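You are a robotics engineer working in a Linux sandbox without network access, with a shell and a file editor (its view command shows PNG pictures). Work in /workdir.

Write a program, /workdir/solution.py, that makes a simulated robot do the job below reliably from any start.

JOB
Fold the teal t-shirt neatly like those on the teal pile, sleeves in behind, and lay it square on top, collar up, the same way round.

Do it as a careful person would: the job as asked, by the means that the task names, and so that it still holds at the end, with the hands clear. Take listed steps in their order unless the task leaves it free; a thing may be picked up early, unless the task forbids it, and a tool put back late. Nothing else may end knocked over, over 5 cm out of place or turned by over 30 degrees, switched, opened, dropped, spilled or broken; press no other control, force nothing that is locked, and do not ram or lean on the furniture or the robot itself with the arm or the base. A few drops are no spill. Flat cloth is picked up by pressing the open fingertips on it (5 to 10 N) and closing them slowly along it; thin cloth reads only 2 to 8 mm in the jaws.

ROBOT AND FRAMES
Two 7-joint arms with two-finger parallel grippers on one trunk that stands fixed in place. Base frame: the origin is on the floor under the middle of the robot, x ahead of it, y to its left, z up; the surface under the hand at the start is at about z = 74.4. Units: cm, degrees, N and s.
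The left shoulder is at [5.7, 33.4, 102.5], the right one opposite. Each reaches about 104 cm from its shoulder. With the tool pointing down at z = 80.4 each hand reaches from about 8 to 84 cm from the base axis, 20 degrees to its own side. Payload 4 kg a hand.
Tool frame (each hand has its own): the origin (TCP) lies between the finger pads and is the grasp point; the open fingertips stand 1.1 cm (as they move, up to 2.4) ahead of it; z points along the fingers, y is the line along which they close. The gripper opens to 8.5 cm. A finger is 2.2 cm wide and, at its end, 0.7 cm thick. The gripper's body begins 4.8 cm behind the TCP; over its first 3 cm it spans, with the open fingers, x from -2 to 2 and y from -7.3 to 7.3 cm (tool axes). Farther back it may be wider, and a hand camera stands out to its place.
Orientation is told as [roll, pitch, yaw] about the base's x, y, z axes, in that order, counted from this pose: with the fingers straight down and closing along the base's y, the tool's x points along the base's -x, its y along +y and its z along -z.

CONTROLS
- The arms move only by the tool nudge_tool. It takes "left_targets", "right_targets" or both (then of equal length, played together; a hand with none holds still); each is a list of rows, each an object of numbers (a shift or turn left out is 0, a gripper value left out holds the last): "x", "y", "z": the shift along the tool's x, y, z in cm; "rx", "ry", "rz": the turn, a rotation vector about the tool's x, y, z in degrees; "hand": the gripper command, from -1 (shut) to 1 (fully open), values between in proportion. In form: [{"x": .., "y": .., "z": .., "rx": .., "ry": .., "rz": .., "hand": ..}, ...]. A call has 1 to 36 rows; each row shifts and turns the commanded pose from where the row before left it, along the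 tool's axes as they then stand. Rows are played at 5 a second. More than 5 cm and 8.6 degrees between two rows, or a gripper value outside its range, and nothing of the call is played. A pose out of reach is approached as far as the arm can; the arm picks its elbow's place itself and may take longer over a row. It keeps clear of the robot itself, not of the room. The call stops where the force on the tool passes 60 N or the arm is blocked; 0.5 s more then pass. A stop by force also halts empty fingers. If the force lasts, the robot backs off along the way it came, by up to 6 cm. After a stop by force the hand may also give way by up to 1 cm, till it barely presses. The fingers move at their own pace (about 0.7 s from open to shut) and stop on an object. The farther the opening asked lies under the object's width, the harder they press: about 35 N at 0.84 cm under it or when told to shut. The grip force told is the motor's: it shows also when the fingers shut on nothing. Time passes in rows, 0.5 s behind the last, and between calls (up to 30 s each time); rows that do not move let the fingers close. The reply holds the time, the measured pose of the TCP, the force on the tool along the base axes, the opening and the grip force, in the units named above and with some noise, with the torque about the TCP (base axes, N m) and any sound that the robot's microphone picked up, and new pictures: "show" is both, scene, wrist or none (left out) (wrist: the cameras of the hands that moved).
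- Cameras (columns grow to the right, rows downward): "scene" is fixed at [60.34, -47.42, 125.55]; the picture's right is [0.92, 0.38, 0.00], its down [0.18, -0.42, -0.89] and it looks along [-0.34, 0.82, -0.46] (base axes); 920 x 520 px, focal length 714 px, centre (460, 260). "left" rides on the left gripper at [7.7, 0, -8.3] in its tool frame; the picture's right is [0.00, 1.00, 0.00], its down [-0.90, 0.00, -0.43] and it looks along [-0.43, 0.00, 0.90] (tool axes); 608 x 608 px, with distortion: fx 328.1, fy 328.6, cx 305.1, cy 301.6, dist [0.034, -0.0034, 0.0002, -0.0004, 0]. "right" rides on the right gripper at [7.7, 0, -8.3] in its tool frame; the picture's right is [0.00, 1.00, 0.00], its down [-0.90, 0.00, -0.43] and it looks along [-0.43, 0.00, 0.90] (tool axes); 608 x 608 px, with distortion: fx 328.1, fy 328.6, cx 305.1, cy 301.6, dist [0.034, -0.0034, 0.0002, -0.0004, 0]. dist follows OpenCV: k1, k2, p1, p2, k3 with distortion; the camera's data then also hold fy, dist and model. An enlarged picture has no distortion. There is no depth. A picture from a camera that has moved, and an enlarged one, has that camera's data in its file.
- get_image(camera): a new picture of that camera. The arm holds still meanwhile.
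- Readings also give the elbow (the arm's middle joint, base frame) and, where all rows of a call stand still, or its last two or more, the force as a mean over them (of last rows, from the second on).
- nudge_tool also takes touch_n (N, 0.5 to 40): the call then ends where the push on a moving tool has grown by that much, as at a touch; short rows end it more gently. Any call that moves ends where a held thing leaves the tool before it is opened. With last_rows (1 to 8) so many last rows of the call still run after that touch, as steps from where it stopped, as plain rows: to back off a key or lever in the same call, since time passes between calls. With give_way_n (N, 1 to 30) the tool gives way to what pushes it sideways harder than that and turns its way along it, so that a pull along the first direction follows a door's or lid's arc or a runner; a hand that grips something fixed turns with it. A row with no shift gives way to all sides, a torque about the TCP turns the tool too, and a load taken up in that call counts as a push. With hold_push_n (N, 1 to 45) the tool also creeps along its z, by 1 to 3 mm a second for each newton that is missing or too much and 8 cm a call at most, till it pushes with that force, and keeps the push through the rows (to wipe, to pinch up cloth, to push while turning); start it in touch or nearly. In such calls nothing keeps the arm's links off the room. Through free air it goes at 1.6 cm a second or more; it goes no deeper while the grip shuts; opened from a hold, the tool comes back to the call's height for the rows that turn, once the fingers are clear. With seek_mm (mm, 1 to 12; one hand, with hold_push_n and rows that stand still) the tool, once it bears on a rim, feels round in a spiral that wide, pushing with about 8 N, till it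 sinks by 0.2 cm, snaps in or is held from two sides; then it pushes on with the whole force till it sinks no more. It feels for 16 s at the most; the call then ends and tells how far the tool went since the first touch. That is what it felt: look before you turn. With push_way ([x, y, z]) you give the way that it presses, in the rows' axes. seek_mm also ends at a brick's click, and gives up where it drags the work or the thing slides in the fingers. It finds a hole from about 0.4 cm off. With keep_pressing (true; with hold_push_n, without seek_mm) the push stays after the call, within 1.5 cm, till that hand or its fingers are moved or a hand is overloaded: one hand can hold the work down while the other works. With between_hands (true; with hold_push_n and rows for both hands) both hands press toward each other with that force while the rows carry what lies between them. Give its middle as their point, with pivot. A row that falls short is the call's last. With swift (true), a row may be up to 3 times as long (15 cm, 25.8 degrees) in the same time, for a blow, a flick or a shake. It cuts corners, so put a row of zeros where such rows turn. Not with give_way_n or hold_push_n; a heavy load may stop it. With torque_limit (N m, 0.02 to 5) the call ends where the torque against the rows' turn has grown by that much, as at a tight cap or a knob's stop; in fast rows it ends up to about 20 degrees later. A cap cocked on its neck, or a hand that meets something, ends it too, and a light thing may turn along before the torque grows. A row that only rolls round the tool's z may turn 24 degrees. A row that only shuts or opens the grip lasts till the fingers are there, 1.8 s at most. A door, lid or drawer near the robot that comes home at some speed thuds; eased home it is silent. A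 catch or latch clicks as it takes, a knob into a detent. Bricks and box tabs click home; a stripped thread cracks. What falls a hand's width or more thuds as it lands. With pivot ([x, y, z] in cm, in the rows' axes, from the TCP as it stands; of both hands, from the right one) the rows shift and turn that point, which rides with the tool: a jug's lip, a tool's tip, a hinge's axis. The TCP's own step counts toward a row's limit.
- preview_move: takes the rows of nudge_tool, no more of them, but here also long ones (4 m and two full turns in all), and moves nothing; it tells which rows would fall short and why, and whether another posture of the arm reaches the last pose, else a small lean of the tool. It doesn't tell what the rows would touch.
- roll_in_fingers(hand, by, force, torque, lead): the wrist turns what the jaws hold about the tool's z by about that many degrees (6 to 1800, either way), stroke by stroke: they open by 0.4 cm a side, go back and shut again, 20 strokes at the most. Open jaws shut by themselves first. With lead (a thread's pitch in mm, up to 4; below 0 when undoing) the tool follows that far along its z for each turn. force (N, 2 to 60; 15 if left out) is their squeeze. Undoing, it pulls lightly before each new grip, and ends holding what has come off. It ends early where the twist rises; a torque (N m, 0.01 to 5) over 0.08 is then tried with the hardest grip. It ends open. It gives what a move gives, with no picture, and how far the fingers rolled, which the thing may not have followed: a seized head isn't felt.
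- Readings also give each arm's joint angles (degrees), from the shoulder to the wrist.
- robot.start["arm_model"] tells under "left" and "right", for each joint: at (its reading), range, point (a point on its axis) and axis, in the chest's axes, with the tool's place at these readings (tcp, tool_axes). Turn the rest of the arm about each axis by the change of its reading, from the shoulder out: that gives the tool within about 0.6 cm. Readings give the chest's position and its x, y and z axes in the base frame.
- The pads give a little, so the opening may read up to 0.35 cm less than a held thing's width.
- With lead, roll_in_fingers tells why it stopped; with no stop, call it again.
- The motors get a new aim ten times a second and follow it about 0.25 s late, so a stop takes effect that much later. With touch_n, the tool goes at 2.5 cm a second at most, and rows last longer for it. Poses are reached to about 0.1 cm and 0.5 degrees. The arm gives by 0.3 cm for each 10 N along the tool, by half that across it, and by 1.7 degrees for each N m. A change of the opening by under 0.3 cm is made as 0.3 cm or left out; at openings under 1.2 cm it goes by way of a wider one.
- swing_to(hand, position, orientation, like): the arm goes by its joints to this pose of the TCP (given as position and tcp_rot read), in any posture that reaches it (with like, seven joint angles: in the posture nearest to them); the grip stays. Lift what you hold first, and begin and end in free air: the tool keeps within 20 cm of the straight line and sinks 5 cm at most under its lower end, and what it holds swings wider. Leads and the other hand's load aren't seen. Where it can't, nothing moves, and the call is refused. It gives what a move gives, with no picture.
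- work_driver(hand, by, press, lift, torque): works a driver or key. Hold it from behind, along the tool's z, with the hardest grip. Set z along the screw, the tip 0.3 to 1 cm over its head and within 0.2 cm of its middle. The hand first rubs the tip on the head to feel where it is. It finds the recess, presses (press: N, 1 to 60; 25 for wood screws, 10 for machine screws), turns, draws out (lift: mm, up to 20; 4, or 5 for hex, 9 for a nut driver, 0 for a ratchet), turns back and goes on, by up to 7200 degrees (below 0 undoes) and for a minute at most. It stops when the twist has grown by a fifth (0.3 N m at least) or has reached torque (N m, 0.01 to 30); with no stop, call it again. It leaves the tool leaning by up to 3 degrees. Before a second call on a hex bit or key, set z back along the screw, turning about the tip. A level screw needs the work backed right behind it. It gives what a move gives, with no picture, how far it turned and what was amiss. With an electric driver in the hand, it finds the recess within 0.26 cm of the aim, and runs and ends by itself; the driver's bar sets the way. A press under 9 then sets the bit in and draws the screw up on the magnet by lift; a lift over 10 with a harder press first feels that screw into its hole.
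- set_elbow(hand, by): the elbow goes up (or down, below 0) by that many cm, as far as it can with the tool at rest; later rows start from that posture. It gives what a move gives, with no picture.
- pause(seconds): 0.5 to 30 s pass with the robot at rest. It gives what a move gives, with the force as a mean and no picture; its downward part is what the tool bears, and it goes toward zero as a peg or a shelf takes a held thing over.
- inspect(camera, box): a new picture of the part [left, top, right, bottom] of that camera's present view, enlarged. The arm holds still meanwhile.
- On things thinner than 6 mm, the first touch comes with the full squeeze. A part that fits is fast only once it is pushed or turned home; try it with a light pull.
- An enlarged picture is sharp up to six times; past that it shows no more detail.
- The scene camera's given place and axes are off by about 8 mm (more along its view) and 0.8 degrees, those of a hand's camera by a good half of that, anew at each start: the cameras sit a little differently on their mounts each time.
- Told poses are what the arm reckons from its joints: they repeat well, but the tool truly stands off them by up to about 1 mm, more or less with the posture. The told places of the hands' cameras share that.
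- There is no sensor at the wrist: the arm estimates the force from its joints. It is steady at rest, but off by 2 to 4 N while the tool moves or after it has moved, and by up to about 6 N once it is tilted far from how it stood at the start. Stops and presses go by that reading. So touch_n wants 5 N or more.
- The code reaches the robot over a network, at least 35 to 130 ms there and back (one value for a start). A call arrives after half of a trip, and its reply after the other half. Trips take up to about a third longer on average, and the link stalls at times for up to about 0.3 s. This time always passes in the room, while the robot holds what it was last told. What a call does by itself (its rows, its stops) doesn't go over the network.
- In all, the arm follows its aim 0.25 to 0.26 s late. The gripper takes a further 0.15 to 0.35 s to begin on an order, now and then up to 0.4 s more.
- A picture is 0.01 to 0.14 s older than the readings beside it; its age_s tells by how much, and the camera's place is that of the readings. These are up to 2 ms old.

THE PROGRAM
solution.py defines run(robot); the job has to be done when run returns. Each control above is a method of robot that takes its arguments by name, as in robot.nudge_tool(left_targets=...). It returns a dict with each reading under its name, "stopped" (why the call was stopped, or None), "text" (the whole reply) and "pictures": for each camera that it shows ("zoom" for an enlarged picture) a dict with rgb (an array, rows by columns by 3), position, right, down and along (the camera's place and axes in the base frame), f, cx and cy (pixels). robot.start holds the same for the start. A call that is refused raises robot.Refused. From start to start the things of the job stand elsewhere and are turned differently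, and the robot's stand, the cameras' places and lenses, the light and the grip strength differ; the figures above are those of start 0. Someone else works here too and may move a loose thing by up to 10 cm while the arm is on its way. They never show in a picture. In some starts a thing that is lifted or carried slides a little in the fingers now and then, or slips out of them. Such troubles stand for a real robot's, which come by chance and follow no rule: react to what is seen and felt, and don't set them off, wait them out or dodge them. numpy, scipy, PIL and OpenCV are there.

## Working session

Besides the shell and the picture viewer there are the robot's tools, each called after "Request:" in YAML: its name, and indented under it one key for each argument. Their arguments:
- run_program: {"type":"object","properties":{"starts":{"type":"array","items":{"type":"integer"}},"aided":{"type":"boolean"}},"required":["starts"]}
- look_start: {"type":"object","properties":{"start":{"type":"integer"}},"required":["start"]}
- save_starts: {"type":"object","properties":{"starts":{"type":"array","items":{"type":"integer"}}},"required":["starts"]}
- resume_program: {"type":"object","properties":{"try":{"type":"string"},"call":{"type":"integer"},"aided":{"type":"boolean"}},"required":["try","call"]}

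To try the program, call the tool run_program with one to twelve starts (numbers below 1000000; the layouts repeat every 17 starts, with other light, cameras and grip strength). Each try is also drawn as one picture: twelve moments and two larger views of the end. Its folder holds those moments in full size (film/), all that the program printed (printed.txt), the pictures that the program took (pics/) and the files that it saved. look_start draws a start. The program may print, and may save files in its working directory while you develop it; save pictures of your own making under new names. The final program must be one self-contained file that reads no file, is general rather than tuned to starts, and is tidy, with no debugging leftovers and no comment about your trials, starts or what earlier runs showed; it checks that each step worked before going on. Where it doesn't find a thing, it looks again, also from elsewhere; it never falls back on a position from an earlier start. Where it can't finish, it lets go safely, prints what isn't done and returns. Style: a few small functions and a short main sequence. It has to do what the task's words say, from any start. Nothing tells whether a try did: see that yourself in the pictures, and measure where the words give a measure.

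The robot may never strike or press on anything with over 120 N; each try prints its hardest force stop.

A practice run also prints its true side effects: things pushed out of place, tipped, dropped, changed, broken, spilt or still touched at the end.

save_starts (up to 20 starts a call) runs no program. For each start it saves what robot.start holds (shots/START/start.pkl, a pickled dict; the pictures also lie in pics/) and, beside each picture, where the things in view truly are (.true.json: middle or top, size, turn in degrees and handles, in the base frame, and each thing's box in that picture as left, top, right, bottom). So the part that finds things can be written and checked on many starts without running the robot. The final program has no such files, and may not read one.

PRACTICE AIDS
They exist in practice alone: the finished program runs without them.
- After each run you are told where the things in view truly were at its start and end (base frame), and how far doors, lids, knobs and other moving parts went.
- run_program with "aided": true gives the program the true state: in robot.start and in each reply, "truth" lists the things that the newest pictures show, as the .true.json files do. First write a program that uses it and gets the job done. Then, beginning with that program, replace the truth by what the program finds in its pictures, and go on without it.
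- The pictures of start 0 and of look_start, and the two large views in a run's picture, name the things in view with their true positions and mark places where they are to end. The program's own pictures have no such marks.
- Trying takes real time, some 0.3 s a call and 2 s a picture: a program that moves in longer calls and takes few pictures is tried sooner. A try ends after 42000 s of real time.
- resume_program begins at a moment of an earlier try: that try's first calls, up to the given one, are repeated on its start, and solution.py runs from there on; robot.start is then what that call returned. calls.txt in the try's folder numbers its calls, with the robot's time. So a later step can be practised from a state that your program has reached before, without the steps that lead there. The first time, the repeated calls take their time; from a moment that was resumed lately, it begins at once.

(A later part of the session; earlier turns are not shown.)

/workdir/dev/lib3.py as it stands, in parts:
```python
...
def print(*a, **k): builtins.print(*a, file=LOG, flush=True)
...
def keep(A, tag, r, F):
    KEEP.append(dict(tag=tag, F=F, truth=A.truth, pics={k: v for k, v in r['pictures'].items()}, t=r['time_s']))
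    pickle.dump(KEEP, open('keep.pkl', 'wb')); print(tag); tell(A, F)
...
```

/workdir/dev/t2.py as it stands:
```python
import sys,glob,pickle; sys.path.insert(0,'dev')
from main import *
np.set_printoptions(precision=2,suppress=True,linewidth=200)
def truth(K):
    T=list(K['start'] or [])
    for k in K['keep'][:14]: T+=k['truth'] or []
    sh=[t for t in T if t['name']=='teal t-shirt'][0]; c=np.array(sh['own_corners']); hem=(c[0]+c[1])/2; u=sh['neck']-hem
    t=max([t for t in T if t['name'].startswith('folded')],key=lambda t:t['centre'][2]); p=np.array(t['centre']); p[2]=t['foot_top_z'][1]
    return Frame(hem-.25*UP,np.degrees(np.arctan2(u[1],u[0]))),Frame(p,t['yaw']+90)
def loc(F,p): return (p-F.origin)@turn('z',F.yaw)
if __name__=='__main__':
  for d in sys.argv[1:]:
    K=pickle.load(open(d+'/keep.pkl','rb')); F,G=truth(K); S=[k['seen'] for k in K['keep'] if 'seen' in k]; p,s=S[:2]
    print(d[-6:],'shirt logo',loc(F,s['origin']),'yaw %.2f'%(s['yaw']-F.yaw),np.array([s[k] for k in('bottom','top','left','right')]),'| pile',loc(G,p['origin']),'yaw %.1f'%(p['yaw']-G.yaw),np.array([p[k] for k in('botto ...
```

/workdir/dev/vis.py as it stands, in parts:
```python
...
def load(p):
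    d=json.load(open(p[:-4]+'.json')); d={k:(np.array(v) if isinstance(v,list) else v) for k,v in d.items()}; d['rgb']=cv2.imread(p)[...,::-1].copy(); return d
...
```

View /workdir/pics/m.png

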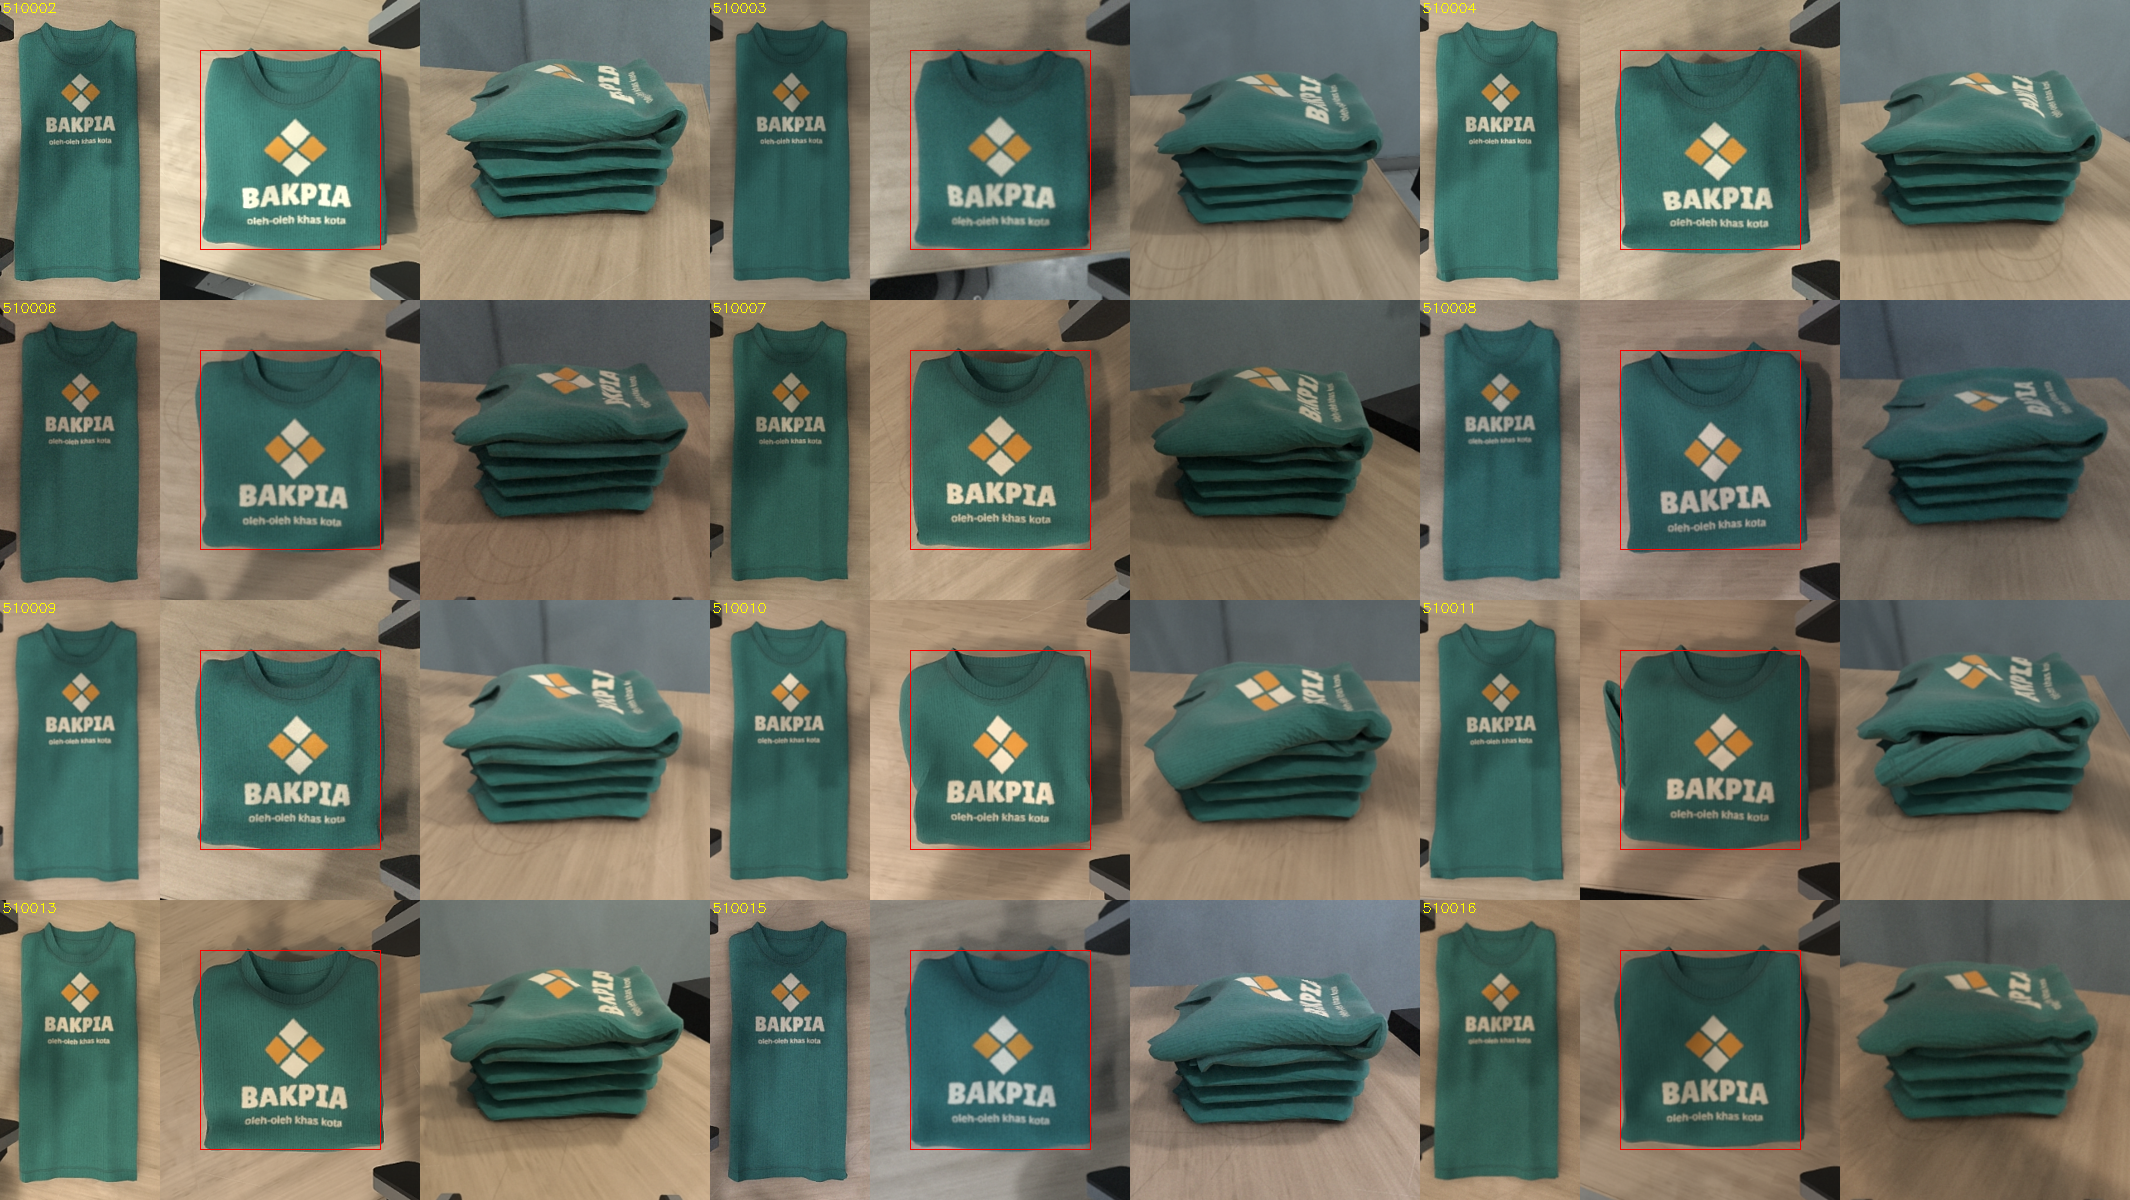

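```bash
cd /workdir && cat dev/main.py && cat dev/hook.py dev/cfg.py && ls runs
```

```text
"""Folds the flat teal t-shirt like those on the teal pile and lays it on top of them.

Both sides go under the body, each with its sleeve. The strip is then lifted across its middle, so
that it hangs doubled, and is laid on the pile collar first. Lengths are in cm, angles in degrees.
"""
from contextlib import suppress

import cv2
import numpy as np
from scipy import ndimage
from scipy.optimize import least_squares
from scipy.spatial.transform import Rotation

HANDS = ('left', 'right')
SIDE = {'left': 1, 'right': -1}
UP = np.array([0., 0., 1.])
POSTURE = [-40, 55, -90, 85, 55, 95, 133]   # joint angles that leave the wrist free to turn
CAMERA = np.array([7.7, 0., -8.3])          # the hand camera in the tool's frame
CAMERA_TILT = 25.5                          # between its view and the fingers
FINGERTIP = 2.4                             # how far the shut fingers end ahead of the TCP
ROUGH_TABLE = 74.4                          # only aims the first look
CELL = .125                                 # grain of the views from above

# Views of a logo that fix a camera's mount: (yaw, lean, distance, how far outward the aim lies).
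CALIBRATION_VIEWS = [(0, -32, 30, 0), (0, -26, 30, 12), (90, 30, 30, 0), (90, 0, 32, 14), (90, 0, 36, 0)]

# A side fold has one pinch at the shoulder and one at the hem. For both, in that order: how far
# inside the pile's width they lie, and their way as (outward, up).
FIRST_FOLD = (.95, .2), [((-3, 4), (-3, 4)), ((-14, 16.2), (-11, 13))]
SECOND_FOLD = (0, -.6), [((-1, 5), (-1, 5)), ((-4, 11), (-3, 9)), ((-8, 14.7), (-6, 11)), ((-14, 15), (-10, 11.5))]
TUCK = [((-3.5, 6), (-3.5, 6)), ((1.5, 1.8), (1.5, 1.8)), ((3, .6), (3, .6))]

# The cross fold.
BITE = 5.3     # this opening gathers all layers of the strip
INSET = 3.     # from the strip's edges to the pinches
SPLAY = 13.    # the hands lean further apart while they carry, which keeps the hanging sides in
LAY_DOWN = [(21.5, 20.5), (21.5, 15.4), (16.5, 15.4), (11.5, 9.1), (6.5, 4.2)]   # (from the folded edge, up)


class Trouble(Exception):
    """A step did not work."""


def check(condition, complaint):
    if not condition:
        raise Trouble(complaint)


# ---------------------------------------------------------------- geometry

def turn(axes, angles):
    return Rotation.from_euler(axes, angles, degrees=True).as_matrix()


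def attitude(yaw, pitch=0., roll=0.):
    """The tool's axes for an orientation as the robot tells it."""
    return turn('xyz', [roll, pitch, yaw]) @ np.diag([-1., 1., -1.])


def viewpoint(hand, target, distance, yaw=90., lean=0., heading=0.):
    """The pose in which a hand's camera looks at the target; straight down if it has no lean."""
    yaw = heading + SIDE[hand] * yaw
    axes = attitude(yaw, CAMERA_TILT + lean)
    return target - distance * attitude(yaw, lean)[:, 2] - axes @ CAMERA, axes


def in_reach(hand, pose):
    """Whether a pose asks for neither a fully stretched arm nor a wrist bent to its end."""
    fingers = pose[1][:, 2]
    arm = pose[0] - 31 * fingers - [6, 33.5 * SIDE[hand], 102.5]
    stretch = np.linalg.norm(arm)
    return stretch < 72 and np.degrees(np.arccos(arm @ fingers / stretch) - .7 * np.arccos(stretch / 73.5)) < 113


class Frame:
    """A place with a heading. On a garment u runs toward the collar, v to the left and z up."""

    def __init__(self, origin, yaw=0.):
        self.origin, self.yaw = np.array(origin, float), yaw

    def at(self, u, v, z=0.):
        return self.origin + turn('z', self.yaw) @ [u, v, z]

    def local(self, places):
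        return (places - self.origin) @ turn('z', self.yaw)

    def distance(self, other):
        return np.linalg.norm(self.origin - other.origin)

    def fingertips(self, place, axes):
        """The pose that puts the fingertips' lowest edge at a place; place and axes are in this frame."""
        axes = turn('z', self.yaw) @ axes
        return self.at(*place) - axes @ [-1.1 * np.sign(round(axes[2, 0], 2)), 0, FINGERTIP], axes


# ---------------------------------------------------------------- seeing

def remounted(picture, mount):
    """The picture with its camera shifted along and turned about its own axes."""
    axes = np.column_stack([picture[name] for name in ('right', 'down', 'along')])
    right, down, along = (axes @ turn('xyz', mount[3:])).T
    return dict(picture, position=picture['position'] + axes @ mount[:3], right=right, down=down, along=along)


def project(picture, places):
    """The pixels at which places show."""
    offset = places - picture['position']
    depth = np.maximum(offset @ picture['along'], .01)
    x, y = offset @ picture['right'] / depth, offset @ picture['down'] / depth
    k1, k2 = picture.get('dist', (0, 0))[:2]
    square = np.minimum(x * x + y * y, 3)
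    bulge = 1 + k1 * square + k2 * square ** 2
    return np.stack([picture['f'] * x * bulge + picture['cx'],
                     picture.get('fy', picture['f']) * y * bulge + picture['cy']], -1)


def from_above(picture, centre, reach):
    """The level plane about a place: its cells, and which of them show cloth, orange print and pale print."""
    steps = np.arange(-reach, reach, CELL)
    places = centre + np.stack(np.broadcast_arrays(steps[:, None], steps, 0.), -1)
    pixels = project(picture, places).astype(np.float32)
    rgb = cv2.remap(cv2.GaussianBlur(picture['rgb'], (3, 3), 0), pixels, None, cv2.INTER_LINEAR)
    red, green, blue = np.moveaxis(rgb.astype(float), -1, 0)
    teal = ndimage.binary_opening(green - red > .14 * (green + red + 10))
    cloth = ndimage.binary_fill_holes(teal)
    orange = cloth & ~teal & (red - blue > .3 * (red + blue + 10))
    return places, cloth, orange, cloth & ~teal & ~orange


def find_logos(picture, centre, reach):
    """Frames at the pairs of orange diamonds on teal cloth, nearest first, heading away from the lettering."""
    places, _, orange, pale = from_above(picture, centre, reach)
    groups, count = ndimage.label(ndimage.maximum_filter(orange, int(1.5 / CELL)))
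    logos = []
    for cells in (places[orange & (groups == group)] for group in range(1, count + 1)):
        if not 3 < len(cells) * CELL ** 2 < 14:
            continue
        lettering = places[pale] - cells.mean(0)
        lettering = lettering[np.linalg.norm(lettering, axis=1) < 11, :2]
        spreads, axes = np.linalg.eigh(np.cov(cells[:, :2].T))
        if 5 * spreads[0] < spreads[1] < 20 * spreads[0] and len(lettering) > len(cells) / 2:
            x, y = -axes[:, 0] * np.sign(axes[:, 0] @ lettering.mean(0))
            logos.append(Frame(cells.mean(0), np.degrees(np.arctan2(y, x))))
    return sorted(logos, key=Frame(centre).distance)


def square_heading(shape, yaw):
    """The heading near the given one to which the straight parts of a shape's outline are square."""
    outlines = cv2.findContours(shape.astype(np.uint8), cv2.RETR_EXTERNAL, cv2.CHAIN_APPROX_NONE)[0]
    outline = max(outlines, key=len)[:, 0]
    chords = np.roll(outline, int(4 / CELL), 0) - outline
    for width in (20, 12, 12):
        skew = (np.degrees(np.arctan2(chords[:, 0], chords[:, 1])) - yaw + 45) % 90 - 45
        yaw += np.average(skew, weights=np.exp(-(skew / width) ** 4) + 1e-9)
    return yaw


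class Garment(Frame):
    """A flat or folded shirt as seen from above, with its frame at the logo."""

    def __init__(self, picture, logo):
        places, cloth, _, _ = from_above(picture, logo.origin, 36)
        pieces, middle = ndimage.label(cloth)[0], len(cloth) // 2
        shape = ndimage.binary_dilation(pieces == pieces[middle, middle], iterations=2)   # with its blurred rim
        super().__init__(logo.origin, square_heading(shape, logo.yaw))
        self.u, self.v, _ = self.local(places[shape]).T
        self.bottom, self.top = np.percentile(self.u[abs(self.v) < 6], [.05, 99.98])
        self.length = self.top - self.bottom
        left, right = np.median([self.edges(share) for share in np.linspace(.15, .8, 9)], axis=0)
        self.middle, self.width = (left + right) / 2, left - right

    def edges(self, share):
        """The left and the right edge at a share of the length from the bottom."""
        across = self.v[abs(self.u - self.bottom - share * self.length) < 1]
        return across.max(initial=0), across.min(initial=0)


def calibrate(pictures, logo):
    """A camera's mount and a logo's place, from pictures of the logo taken from several sides."""
    sightings = [(picture, project(picture, found.origin))
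                 for picture in pictures for found in find_logos(picture, logo.origin, 20)[:1]]
    check(len(sightings) >= len(pictures) - 1, 'the logo went out of sight')

    def misses(unknown):
        errors = [project(remounted(picture, unknown[3:]), unknown[:3]) - pixel for picture, pixel in sightings]
        return np.concatenate(errors + [unknown[3:]])

    fit = least_squares(misses, np.concatenate([logo.origin, np.zeros(6)]))
    check(abs(fit.fun).max() < 3, 'the views of the logo disagree')
    return fit.x[3:], Frame(fit.x[:3], logo.yaw)


# ---------------------------------------------------------------- moving

def rows_between(starts, goals, step, twist):
    """Equally many rows for each hand that take it straight from one pose to another."""
    shifts = {hand: goals[hand][0] - starts[hand][0] for hand in HANDS}
    turns = {hand: Rotation.from_matrix(starts[hand][1].T @ goals[hand][1]).as_rotvec() for hand in HANDS}
    count = 1 + int(max(max(np.linalg.norm(shifts[hand]) / step, np.linalg.norm(turns[hand]) / np.radians(twist))
                        for hand in HANDS))

    def row(hand, index):
        axes = starts[hand][1] @ Rotation.from_rotvec(turns[hand] * index / count).as_matrix()
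        values = np.concatenate([shifts[hand] @ axes, np.degrees(turns[hand])]) / count
        return dict(zip(('x', 'y', 'z', 'rx', 'ry', 'rz'), values.tolist()))

    return [{hand: row(hand, index) for hand in HANDS} for index in range(count)]


def jaws(width):
    return {'hand': float(width) / 8.5 * 2 - 1}


class Arms:
    """Both arms, moved together. A pose is (place, axes); a station has a pose for each hand."""

    def __init__(self, robot):
        self.robot, self.reading = robot, robot.start
        self.mount = {hand: np.zeros(6) for hand in HANDS}
        self.pinched_at = None

    def station(self, back=0., up=0., apart=0.):
        """Where the hands are, or would be if drawn back along their fingers, raised and parted."""
        axes = {hand: attitude(*self.reading[hand + '_tcp_rot'][::-1]) for hand in HANDS}
        return {hand: (self.reading[hand + '_position'] - back * axes[hand][:, 2] + [0, apart * SIDE[hand], up],
                       axes[hand]) for hand in HANDS}

    def play(self, rows, **options):
        """Plays rows, and checks that they ran through and that pinched cloth is still held."""
        for first in range(0, len(rows), 36):
            targets = {hand + '_targets': [row[hand] for row in rows[first:first + 36]] for hand in HANDS}
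            self.reading = self.robot.nudge_tool(**targets, **options)
            check(not self.reading['stopped'], self.reading['stopped'])
        for hand in HANDS:
            check(not self.pinched_at or self.reading[hand + '_width'] > .1, f'the {hand} hand holds no cloth')

    def go(self, *stations, step=4.9, twist=8.5, width=None, within=1.):
        grip = {} if width is None else jaws(width)
        self.play([{hand: {**row[hand], **grip} for hand in HANDS}
                   for leg in zip((self.station(),) + stations, stations) for row in rows_between(*leg, step, twist)])
        for hand, (place, _) in self.station().items():
            check(np.linalg.norm(place - stations[-1][hand][0]) < within, f'the {hand} hand fell short')

    def get_ready(self):
        """Brings both arms into the working posture."""
        waiting = sorted(HANDS, key=lambda hand: abs(np.subtract(self.reading[hand + '_joint angles'], POSTURE)).max())
        for x, y, z in ((48, 28, 100), (45, 35, 108), (40, 30, 105), (52, 38, 104)):
            for hand in list(waiting):
                with suppress(self.robot.Refused):
                    self.reading = self.robot.swing_to(hand=hand, position=[x, y * SIDE[hand], z],
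                                                       orientation=[0, 0, 0], like=POSTURE)
                    waiting.remove(hand)
        check(not waiting, 'the arms do not get into their posture')

    def go_to_look(self, station):
        self.go(station, width=8.5, within=15)
        self.reading = self.robot.pause(seconds=.5)

    def look(self, hand):
        return remounted(self.robot.get_image(camera=hand)['pictures'][hand], self.mount[hand])

    def pinch(self, width):
        """Presses the open fingertips on the cloth under them and closes them slowly along it."""
        self.pinched_at = self.station()
        down = -sum(axes[2] for _, axes in self.pinched_at.values())
        rows = [{}] * 5 + [jaws(gap) for gap in np.linspace(width, 0, int(width) + 1)[1:]] + [{}]
        self.play([dict.fromkeys(HANDS, row) for row in rows],
                  hold_push_n=7.5, push_way=(down / np.linalg.norm(down)).tolist())

    def release(self, width=3.):
        """Opens a little, draws the fingers out of the cloth and parts the hands."""
        self.pinched_at = None
        self.play([dict.fromkeys(HANDS, jaws(width))])
        self.go(self.station(back=5), self.station(back=5, up=9, apart=12), step=2.5, within=np.inf)

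    def put_back(self):
        """Lowers whatever is held to where it was taken."""
        if self.pinched_at:
            taken, self.pinched_at = self.pinched_at, None
            height = max(1, *(self.station()[hand][0][2] - taken[hand][0][2] for hand in HANDS))
            self.go(*({hand: (place + up * UP, axes) for hand, (place, axes) in taken.items()}
                      for up in (height, .5)), step=2)


# ---------------------------------------------------------------- the job

class Job:
    """The steps of the job. One hand's camera watches the shirt, the other's the pile."""

    def __init__(self, robot):
        self.arms = Arms(robot)
        self.shirt = self.pile = self.shirt_hand = self.pile_hand = self.table = None
        self.doubted = []

    def search(self):
        """The flat shirt and the pile, roughly."""
        for x, left, right in ((50, 10, -43), (43, 20, -30), (58, -2, -55), (50, 43, -10)):
            aims = {'left': np.array([x, left, ROUGH_TABLE + 3]), 'right': np.array([x, right, ROUGH_TABLE + 3])}
            self.arms.go_to_look({hand: viewpoint(hand, aims[hand], 39) for hand in HANDS})
            pictures = {hand: self.arms.look(hand) for hand in HANDS}
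            seen = sorted((Garment(pictures[hand], logo) for hand in HANDS
                           for logo in find_logos(pictures[hand], aims[hand], 36)), key=lambda one: -one.length)
            others = [one for one in seen if one.distance(seen[0]) > 20]
            if others and seen[0].length > 1.3 * others[0].length:
                return seen[0], others[0]
        raise Trouble('no flat shirt and pile in sight')

    def find_things(self):
        """Finds the shirt and the pile, their heights, and how the hands' cameras sit."""
        self.arms.get_ready()
        shirt, pile = self.search()
        self.shirt_hand, self.pile_hand = HANDS if shirt.origin[1] > pile.origin[1] else HANDS[::-1]
        logos = {self.shirt_hand: shirt, self.pile_hand: pile}
        views = []
        for yaw, lean, distance, outward in CALIBRATION_VIEWS:
            self.arms.go_to_look({hand: viewpoint(hand, logos[hand].origin + [0, outward * SIDE[hand], 0],
                                                  distance, yaw, lean) for hand in HANDS})
            views.append({hand: self.arms.look(hand) for hand in HANDS})
        for hand in HANDS:
            self.arms.mount[hand], logos[hand] = calibrate([view[hand] for view in views], logos[hand])
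        self.shirt, self.pile = logos[self.shirt_hand], logos[self.pile_hand]
        self.table = self.shirt.origin[2] - .4

    def measure(self, hand, near):
        """The garment near a place as it lies now; looks again from higher up if need be."""
        for rise in (0, 8):
            self.arms.go_to_look({
                watcher: viewpoint(watcher, frame.at(u, 3 * SIDE[watcher]), distance + rise,
                                   heading=np.clip(frame.yaw, -25, 25))
                for watcher, frame, u, distance in ((self.shirt_hand, self.shirt, -6, 39),
                                                    (self.pile_hand, self.pile, 1, 32))})
            picture = self.arms.look(hand)
            for logo in find_logos(picture, near, 20):
                return Garment(picture, logo)
        raise Trouble('the print is not to be seen')

    def take(self, frame, places, axes, width):
        """Pinches the shirt at two places, after a close look that it still lies where it was measured."""
        def above(up, apart=0):
            return {hand: frame.fingertips(places[hand] + [0, apart * SIDE[hand], up], axes[hand]) for hand in HANDS}

        self.arms.go(above(12, 10), above(6), width=width)
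        logos = [logo for hand in HANDS for logo in find_logos(self.arms.look(hand), self.shirt.origin, 16)]
        in_place = any(seen.distance(self.shirt) < 1.3 for seen in logos + self.doubted)
        self.doubted = [] if in_place else [self.shirt]   # the next view from above settles a doubt
        check(in_place, 'the shirt has been moved')
        self.arms.go(above(3), above(.8), step=3)
        self.arms.pinch(width)

    def fold_side(self, side, insets, lift):
        """Lifts the shirt along the fold line till that side hangs, and draws the body back out over it."""
        self.pile = self.measure(self.pile_hand, self.pile.origin)
        self.shirt = shirt = self.measure(self.shirt_hand, self.shirt.origin)
        frame, half = Frame([*shirt.origin[:2], self.table], shirt.yaw), self.pile.width / 2
        far, near = HANDS if shirt.at(shirt.top - 6, 0)[1] > 0 else HANDS[::-1]
        places = {far: np.array([shirt.bottom + .843 * shirt.length, side * (half - insets[0]), 0]),
                  near: np.array([shirt.bottom + 3, side * (half - insets[1]), 0])}
        axes = {far: attitude(0, -10), near: attitude(0)}
        span = places[far][0] - places[near][0]

        def station(at_shoulder, at_hem):
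            closer = (span - np.sqrt(span ** 2 - np.sum(np.subtract(at_shoulder, at_hem) ** 2))) / 2 - .1
            return {hand: frame.fingertips(places[hand] + [along, side * out, up], axes[hand])
                    for hand, along, (out, up) in ((far, -closer, at_shoulder), (near, closer, at_hem))}

        check(shirt.length > 1.5 * self.pile.length, 'the shirt does not lie spread out')
        self.take(frame, places, axes, 3.5)
        self.arms.go(*(station(*point) for point in lift), step=2.5)
        self.arms.go(*(station(*point) for point in TUCK), step=1.5)
        self.arms.release(2.5)
        self.shirt = self.measure(self.shirt_hand, frame.at(0, 0, 1.2))
        check((side * self.shirt.v).max() < half + 2, 'the side still sticks out')

    def across(self, hand, splay=0., give=0.):
        """Tool axes for a pinch that closes along the shirt; with give, the wrist lies nearer the robot."""
        lean = 45 if hand == self.shirt_hand else 30
        return turn('yz', [-give, 1.5 * give * SIDE[hand]]) @ attitude(90 * SIDE[hand], lean + splay)

    def lift_by_middle(self):
        """Lifts the strip so that it hangs doubled. Returns half the gap between the hands."""
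        self.shirt = shirt = self.measure(self.shirt_hand, self.shirt.origin)
        left, right = shirt.edges(.478)
        frame = Frame([*shirt.at(shirt.bottom + .478 * shirt.length, (left + right) / 2)[:2], self.table], shirt.yaw)
        half = (left - right) / 2 - INSET
        self.take(frame, {hand: np.array([0, half * SIDE[hand], 0]) for hand in HANDS},
                  {hand: self.across(hand) for hand in HANDS}, BITE)
        half -= .15   # a taut fold would spring the sides open
        self.arms.go(*({hand: frame.fingertips((u, half * SIDE[hand], up), self.across(hand, SPLAY)) for hand in HANDS}
                       for u, up in ((1, 6), (4, 16), (4, self.pile.origin[2] - self.table + 20))), step=2.5)
        return half

    def over_pile(self, half, u, up, splay=SPLAY):
        """The station that holds the fold so far from the pile's folded edge and so high over it."""
        def pose(hand):
            place = self.pile.bottom + u, self.pile.middle + half * SIDE[hand], up
            poses = [self.pile.fingertips(place, self.across(hand, splay, give)) for give in range(40)]
            return next((pose for pose in poses if in_reach(hand, pose)), poses[-1])

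        return {hand: pose(hand) for hand in HANDS}

    def follow_pile(self, half):
        """Looks past the hanging shirt whether the pile still stands where it was measured."""
        for u in (LAY_DOWN[0][0], 6, -4):
            self.arms.go(self.over_pile(half, u, LAY_DOWN[0][1]), step=3, twist=6, within=5)
            for hand in (self.pile_hand, self.shirt_hand):
                for logo in find_logos(self.arms.look(hand), self.pile.origin, 16):
                    turned = (logo.yaw - self.pile.yaw + 90) % 180 - 90
                    if logo.distance(self.pile) > 1:
                        self.pile.origin = logo.origin
                        self.pile.yaw += turned if abs(turned) > 8 else 0
                    return
        raise Trouble('the pile is not to be seen')

    def lay_on_pile(self):
        """Trails the hanging ends onto the pile's collar, and lowers the fold onto its folded edge."""
        self.pile = self.measure(self.pile_hand, self.pile.origin)
        half = self.lift_by_middle()
        self.follow_pile(half)
        self.arms.go(*(self.over_pile(half, *point) for point in LAY_DOWN),
                     self.over_pile(half + .35, BITE / 2 - .6, 1.6, splay=0), step=1.5, twist=5)
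        self.arms.release()

    def check_result(self):
        pile, top = self.pile, self.measure(self.pile_hand, self.pile.at(0, 0, 2))
        u, v, _ = pile.local(top.origin)
        misfits = [u + top.top - pile.top, u + top.bottom - pile.bottom, top.length - pile.length,
                   v + top.v.max() - pile.v.max(), v + top.v.min() - pile.v.min(), top.width - pile.width, v]
        check(np.abs(misfits).max() < 2.5 and abs(top.yaw - pile.yaw) < 10, 'it does not match the pile')
        check(abs(top.v - top.middle).max() - top.width / 2 < 1.5, 'something sticks out')


def attempt(step, arms, tries=3):
    """Does a step, letting go and beginning it anew after a trouble. Returns the last trouble if it never works."""
    troubles = (Trouble, arms.robot.Refused)
    for _ in range(tries):
        try:
            step()
            return None
        except troubles as error:
            trouble = error
        with suppress(*troubles):
            arms.put_back()
        with suppress(*troubles):
            arms.release()
    return trouble


def run(robot):
    job = Job(robot)
    steps = [('find the shirt and the pile', job.find_things),
             ('fold the first side under', lambda: job.fold_side(SIDE[job.shirt_hand], *FIRST_FOLD)),
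             ('fold the second side under', lambda: job.fold_side(SIDE[job.pile_hand], *SECOND_FOLD)),
             ('halve the shirt and lay it on the pile', job.lay_on_pile),
             ('have it lie neat and square', job.check_result)]
    for index, (_, step) in enumerate(steps):
        trouble = attempt(step, job.arms)
        if trouble:
            print(f"Not done: {', '.join(name for name, _ in steps[index:])} ({trouble}).")
            return
    print('The shirt lies folded on the pile.')


# ======== development wrapper (not part of the final program)
import pickle, sys, traceback
_run = run
class _Spy:
    def __init__(s, robot):
        s._r = robot; s.start = robot.start; s.Refused = robot.Refused; s.log = open('log.txt', 'w'); s.keep = []; s.last = robot.start
    def __getattr__(s, name):
        f = getattr(s._r, name)
        def call(**kw):
            where = '>'.join(fr.name for fr in traceback.extract_stack()[:-1] if fr.filename == __file__ and fr.name not in ('run', 'attempt', 'play', 'call'))
            try: r = f(**kw)
            except s.Refused as e: print(where, 'REFUSED', e, file=s.log, flush=True); raise
            if name == 'get_image':
                s.keep.append(dict(tag=where, pics=r['pictures'], truth=r.get('truth'), t=s.last['time_s']))
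            else:
                s.last = r
                print('%-40s t=%.1f' % (where[-40:], r['time_s']), *['%s %s %s F%s w%.2f g%.0f |' % (h[0], r[h + '_position'], r[h + '_tcp_rot'], r[h + '_ft_force'], r[h + '_width'], r[h + '_gripper_force']) for h in HANDS], r['stopped'] or '', file=s.log, flush=True)
            return r
        return call
def check(condition, complaint):
    if not condition:
        print('TROUBLE t=%.0f' % _spy.last['time_s'], complaint); print('TROUBLE', complaint, _spy.last['text'], file=_spy.log, flush=True); raise Trouble(complaint)
_measure = Job.measure
def measure(self, hand, garment):
    global _job; _job = self
    g = _measure(self, hand, garment)
    print('   SEEN', hand, g.origin.round(2), 'yaw %.1f u %.1f..%.1f' % (g.yaw, g.bottom, g.top), 'L', np.round([g.edges(k)[0] for k in (.05, .25, .48, .7, .88)], 1), 'R', np.round([g.edges(k)[1] for k in (.05, .25, .48, .7, .88)], 1), file=_spy.log, flush=True)
    _spy.keep[-1]['seen'] = dict(origin=g.origin, yaw=g.yaw, bottom=g.bottom, top=g.top, left=g.width / 2 + g.middle, right=g.width / 2 - g.middle)
    return g
Job.measure = measure
def run(robot):
    global _spy, _job
    _spy = _Spy(robot); _job = None; extra = {}; cfg = configure(robot)
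    try:
        _run(_spy)
        if _job:
            p = _job.pile; A = _job.arms; extra = dict(mount=A.mount, table=_job.table, pile=(p.origin, p.yaw, p.bottom, p.top, p.middle, p.width))
            A.go_to_look({'left': (p.at(1, 24, 1), attitude(p.yaw + 90, 70)), 'right': A.station()['right']}); A.look('left')
    finally:
        pickle.dump(dict(keep=_spy.keep, start=robot.start.get('truth'), cfg=cfg, **extra), open('keep.pkl', 'wb'))
def configure(robot): return []
002_start1
003_start0
004_start12
004_start8
005_start16
005_start6
005_start7
005_start9
006_start13
006_start16
006_start4
006_start9
007_start16
007_start4
007_start6
007_start7
007_start8
007_start9
008_start17
008_start18
008_start19
008_start20
008_start21
008_start22
008_start23
008_start24
008_start25
008_start26
008_start28
008_start32
009_start18
009_start20
009_start26
009_start27
009_start29
009_start30
009_start31
009_start32
009_start33
009_start34
009_start38
009_start45
010_start36
010_start37
010_start39
010_start40
010_start41
010_start42
010_start44
010_start46
010_start48
010_start51
010_start55
010_start62
011_start68
011_start69
011_start70
011_start71
011_start73
011_start74
011_start77
011_start79
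011_start80
011_start81
011_start82
011_start83
012_start170004
012_start170007
012_start170008
012_start170010
012_start170011
012_start170016
013_start170004
013_start170007
013_start170008
013_start170010
013_start170011
013_start170016
014_start170017
014_start170018
014_start170021
014_start170022
014_start170024
014_start170025
014_start170027
014_start170029
014_start170031
014_start170033
014_start170038
014_start170041
015_start510002
015_start510003
015_start510004
015_start510006
015_start510007
015_start510008
015_start510009
015_start510010
015_start510011
015_start510013
015_start510015
015_start510016
```

```bash
cd /workdir && grep -n "TROUBLE" runs/015*/log.txt | cut -c1-200; cat dev/an3.py; cat > /tmp/fa.py <<'E'
import pickle,sys,numpy as np,cv2
sys.path.insert(0,'dev')
import main as M
ims=[]
for r in ('015_start510002','015_start510011','015_start510003'):
    k=pickle.load(open(f'runs/{r}/keep.pkl','rb'))
    tk=[(i,e) for i,e in enumerate(k['keep']) if 'take' in e['tag']]
    print(r,[(i,list(e['pics']),e['t']) for i,e in tk])
    row=[cv2.resize(list(e['pics'].values())[0]['rgb'],(300,300)) for i,e in tk[:6]]
    ims.append(np.hstack(row))
cv2.imwrite('pics/fa.png',np.vstack(ims)[:,:,::-1])
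E
python3 /tmp/fa.py
```

```text
runs/015_start510002/log.txt:38:TROUBLE the shirt has been moved time_s: 85.2
runs/015_start510011/log.txt:38:TROUBLE the shirt has been moved time_s: 64.8
runs/015_start510011/log.txt:94:TROUBLE it does not match the pile time_s: 144.5
runs/015_start510011/log.txt:120:TROUBLE it does not match the pile time_s: 151.8
runs/015_start510011/log.txt:146:TROUBLE it does not match the pile time_s: 158.3
import sys; sys.path.insert(0,'dev')
from t2 import *
from an import o
import re
def pile_frame(K):
    og,yaw,b,t,l,r=K['pile']; G=Frame(og,yaw-.4); return Frame(G.at(1.35,.23,.3),yaw-.4)
def outline(im,res=.1):
    r,g,b=[im[...,i].astype(float) for i in range(3)]; m=ndimage.binary_fill_holes(ndimage.binary_opening((g-r)>.1*(g+r+10))); l=ndimage.label(m)[0]; return l==l[l.shape[0]//2,l.shape[1]//2]
tiles=[]
for d in sys.argv[3:]:
    K=pickle.load(open(d+'/keep.pkl','rb')); G=pile_frame(K); t=[]
    pic=lambda k:[remounted(p,K['mount'][h]) for h,p in k['pics'].items()][0]
    cfg=K.get('cfg') or []
    ks=[k for k in K['keep'] if 'lift_by_middle' in k['tag'] and 'seen' in k] or [k for k in K['keep'] if 'fold_side' in k['tag'] and 'seen' in k][-1:]
    line=d.split('start')[1]+' '+' '.join('%g'%c if not isinstance(c,str) else c for c in cfg)
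    if ks:
        s=ks[0]['seen']; F=Frame(s['origin'],s['yaw']); t.append(o(pic(ks[0]),F.origin[2],F.at(-8.7,0),F.yaw,22.5,12,.15))
        m=outline(o(pic(ks[0]),F.origin[2],F.origin,F.yaw,32,14)); line+=' strip '+' '.join('%.1f'%(m[int((32-a)*10)].sum()*.1) for a in (-26,-18,-9,0,6))+' off %.1f'%((s['left']-s['right'])/2)
    ke=[k for k in K['keep'] if 'check_result' in k['tag']]
    if ke:
        k=ke[-1]; m=outline(o(pic(k),G.origin[2]+1.5,G.origin,G.yaw,15,14)); i,j=np.nonzero(m)
        line+=' | a %.1f..%.1f v %.1f..%.1f'%(15-i.max()*.1,15-i.min()*.1,14-j.max()*.1,14-j.min()*.1)+' w '+' '.join('%.1f'%(m[int((15-a)*10)].sum()*.1) for a in (-8,-4,0,4))
        (_,wh,_)=cv2.minAreaRect(np.column_stack([i,j]).astype(np.float32)); line+=' fill %.2f'%(m.sum()/wh[0]/wh[1])
        if 'seen' in k: line+=' logo %s yaw %.1f'%(loc(G,k['seen']['origin'])[:2].round(1),k['seen']['yaw']-G.yaw)
        sh=[x for x in k['truth'] or [] if x['name']=='teal t-shirt']
        if sh: line+=' top %.1f neck %.1f hem %s'%(sh[0]['top_z']-G.origin[2],loc(G,sh[0]['neck'])[1],loc(G,np.array(sh[0]['own_corners'][:2]))[:,1].round(1))
        L=[l for l in open(d+'/log.txt') if 'follow_pile>go' in l]; line+=' '+' '.join(re.findall(r'w\d\.\d+',L[0]))
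        t.append(o(pic(k),G.origin[2]+1.5,G.origin,G.yaw,15,13,.1,(9.95,9))); t.append(cv2.resize(K['keep'][-1]['pics']['left']['rgb'][0:360,130:480],(290,300)))
    print(line); im=np.hstack([x[:300] for x in t]).copy(); cv2.putText(im,d.split('start')[1]+' '+' '.join('%g'%c if not isinstance(c,str) else c for c in cfg),(2,12),0,.45,(255,255,0)); tiles.append(im)
n=int(sys.argv[2]); W=max(t.shape[1] for t in tiles); tiles=[np.pad(t,((0,0),(0,W-t.shape[1]),(0,0))) for t in tiles]; tiles+=[tiles[0]*0]*(-len(tiles)%n)
cv2.imwrite(sys.argv[1],np.vstack([np.hstack(tiles[i:i+n]) for i in range(0,len(tiles),n)])[...,::-1])
015_start510002 [(14, ['left'], 49.9), (15, ['right'], 49.9), (19, ['left'], 85.2), (20, ['right'], 85.2), (23, ['left'], 100.2), (24, ['right'], 100.2), (28, ['left'], 133.6), (29, ['right'], 133.6)]
015_start510011 [(14, ['left'], 34.0), (15, ['right'], 34.0), (19, ['left'], 64.8), (20, ['right'], 64.8), (23, ['left'], 80.3), (24, ['right'], 80.3), (28, ['left'], 112.9), (29, ['right'], 112.9)]
015_start510003 [(14, ['left'], 39.5), (15, ['right'], 39.5), (19, ['left'], 75.8), (20, ['right'], 75.8), (24, ['left'], 109.3), (25, ['right'], 109.3)]
```

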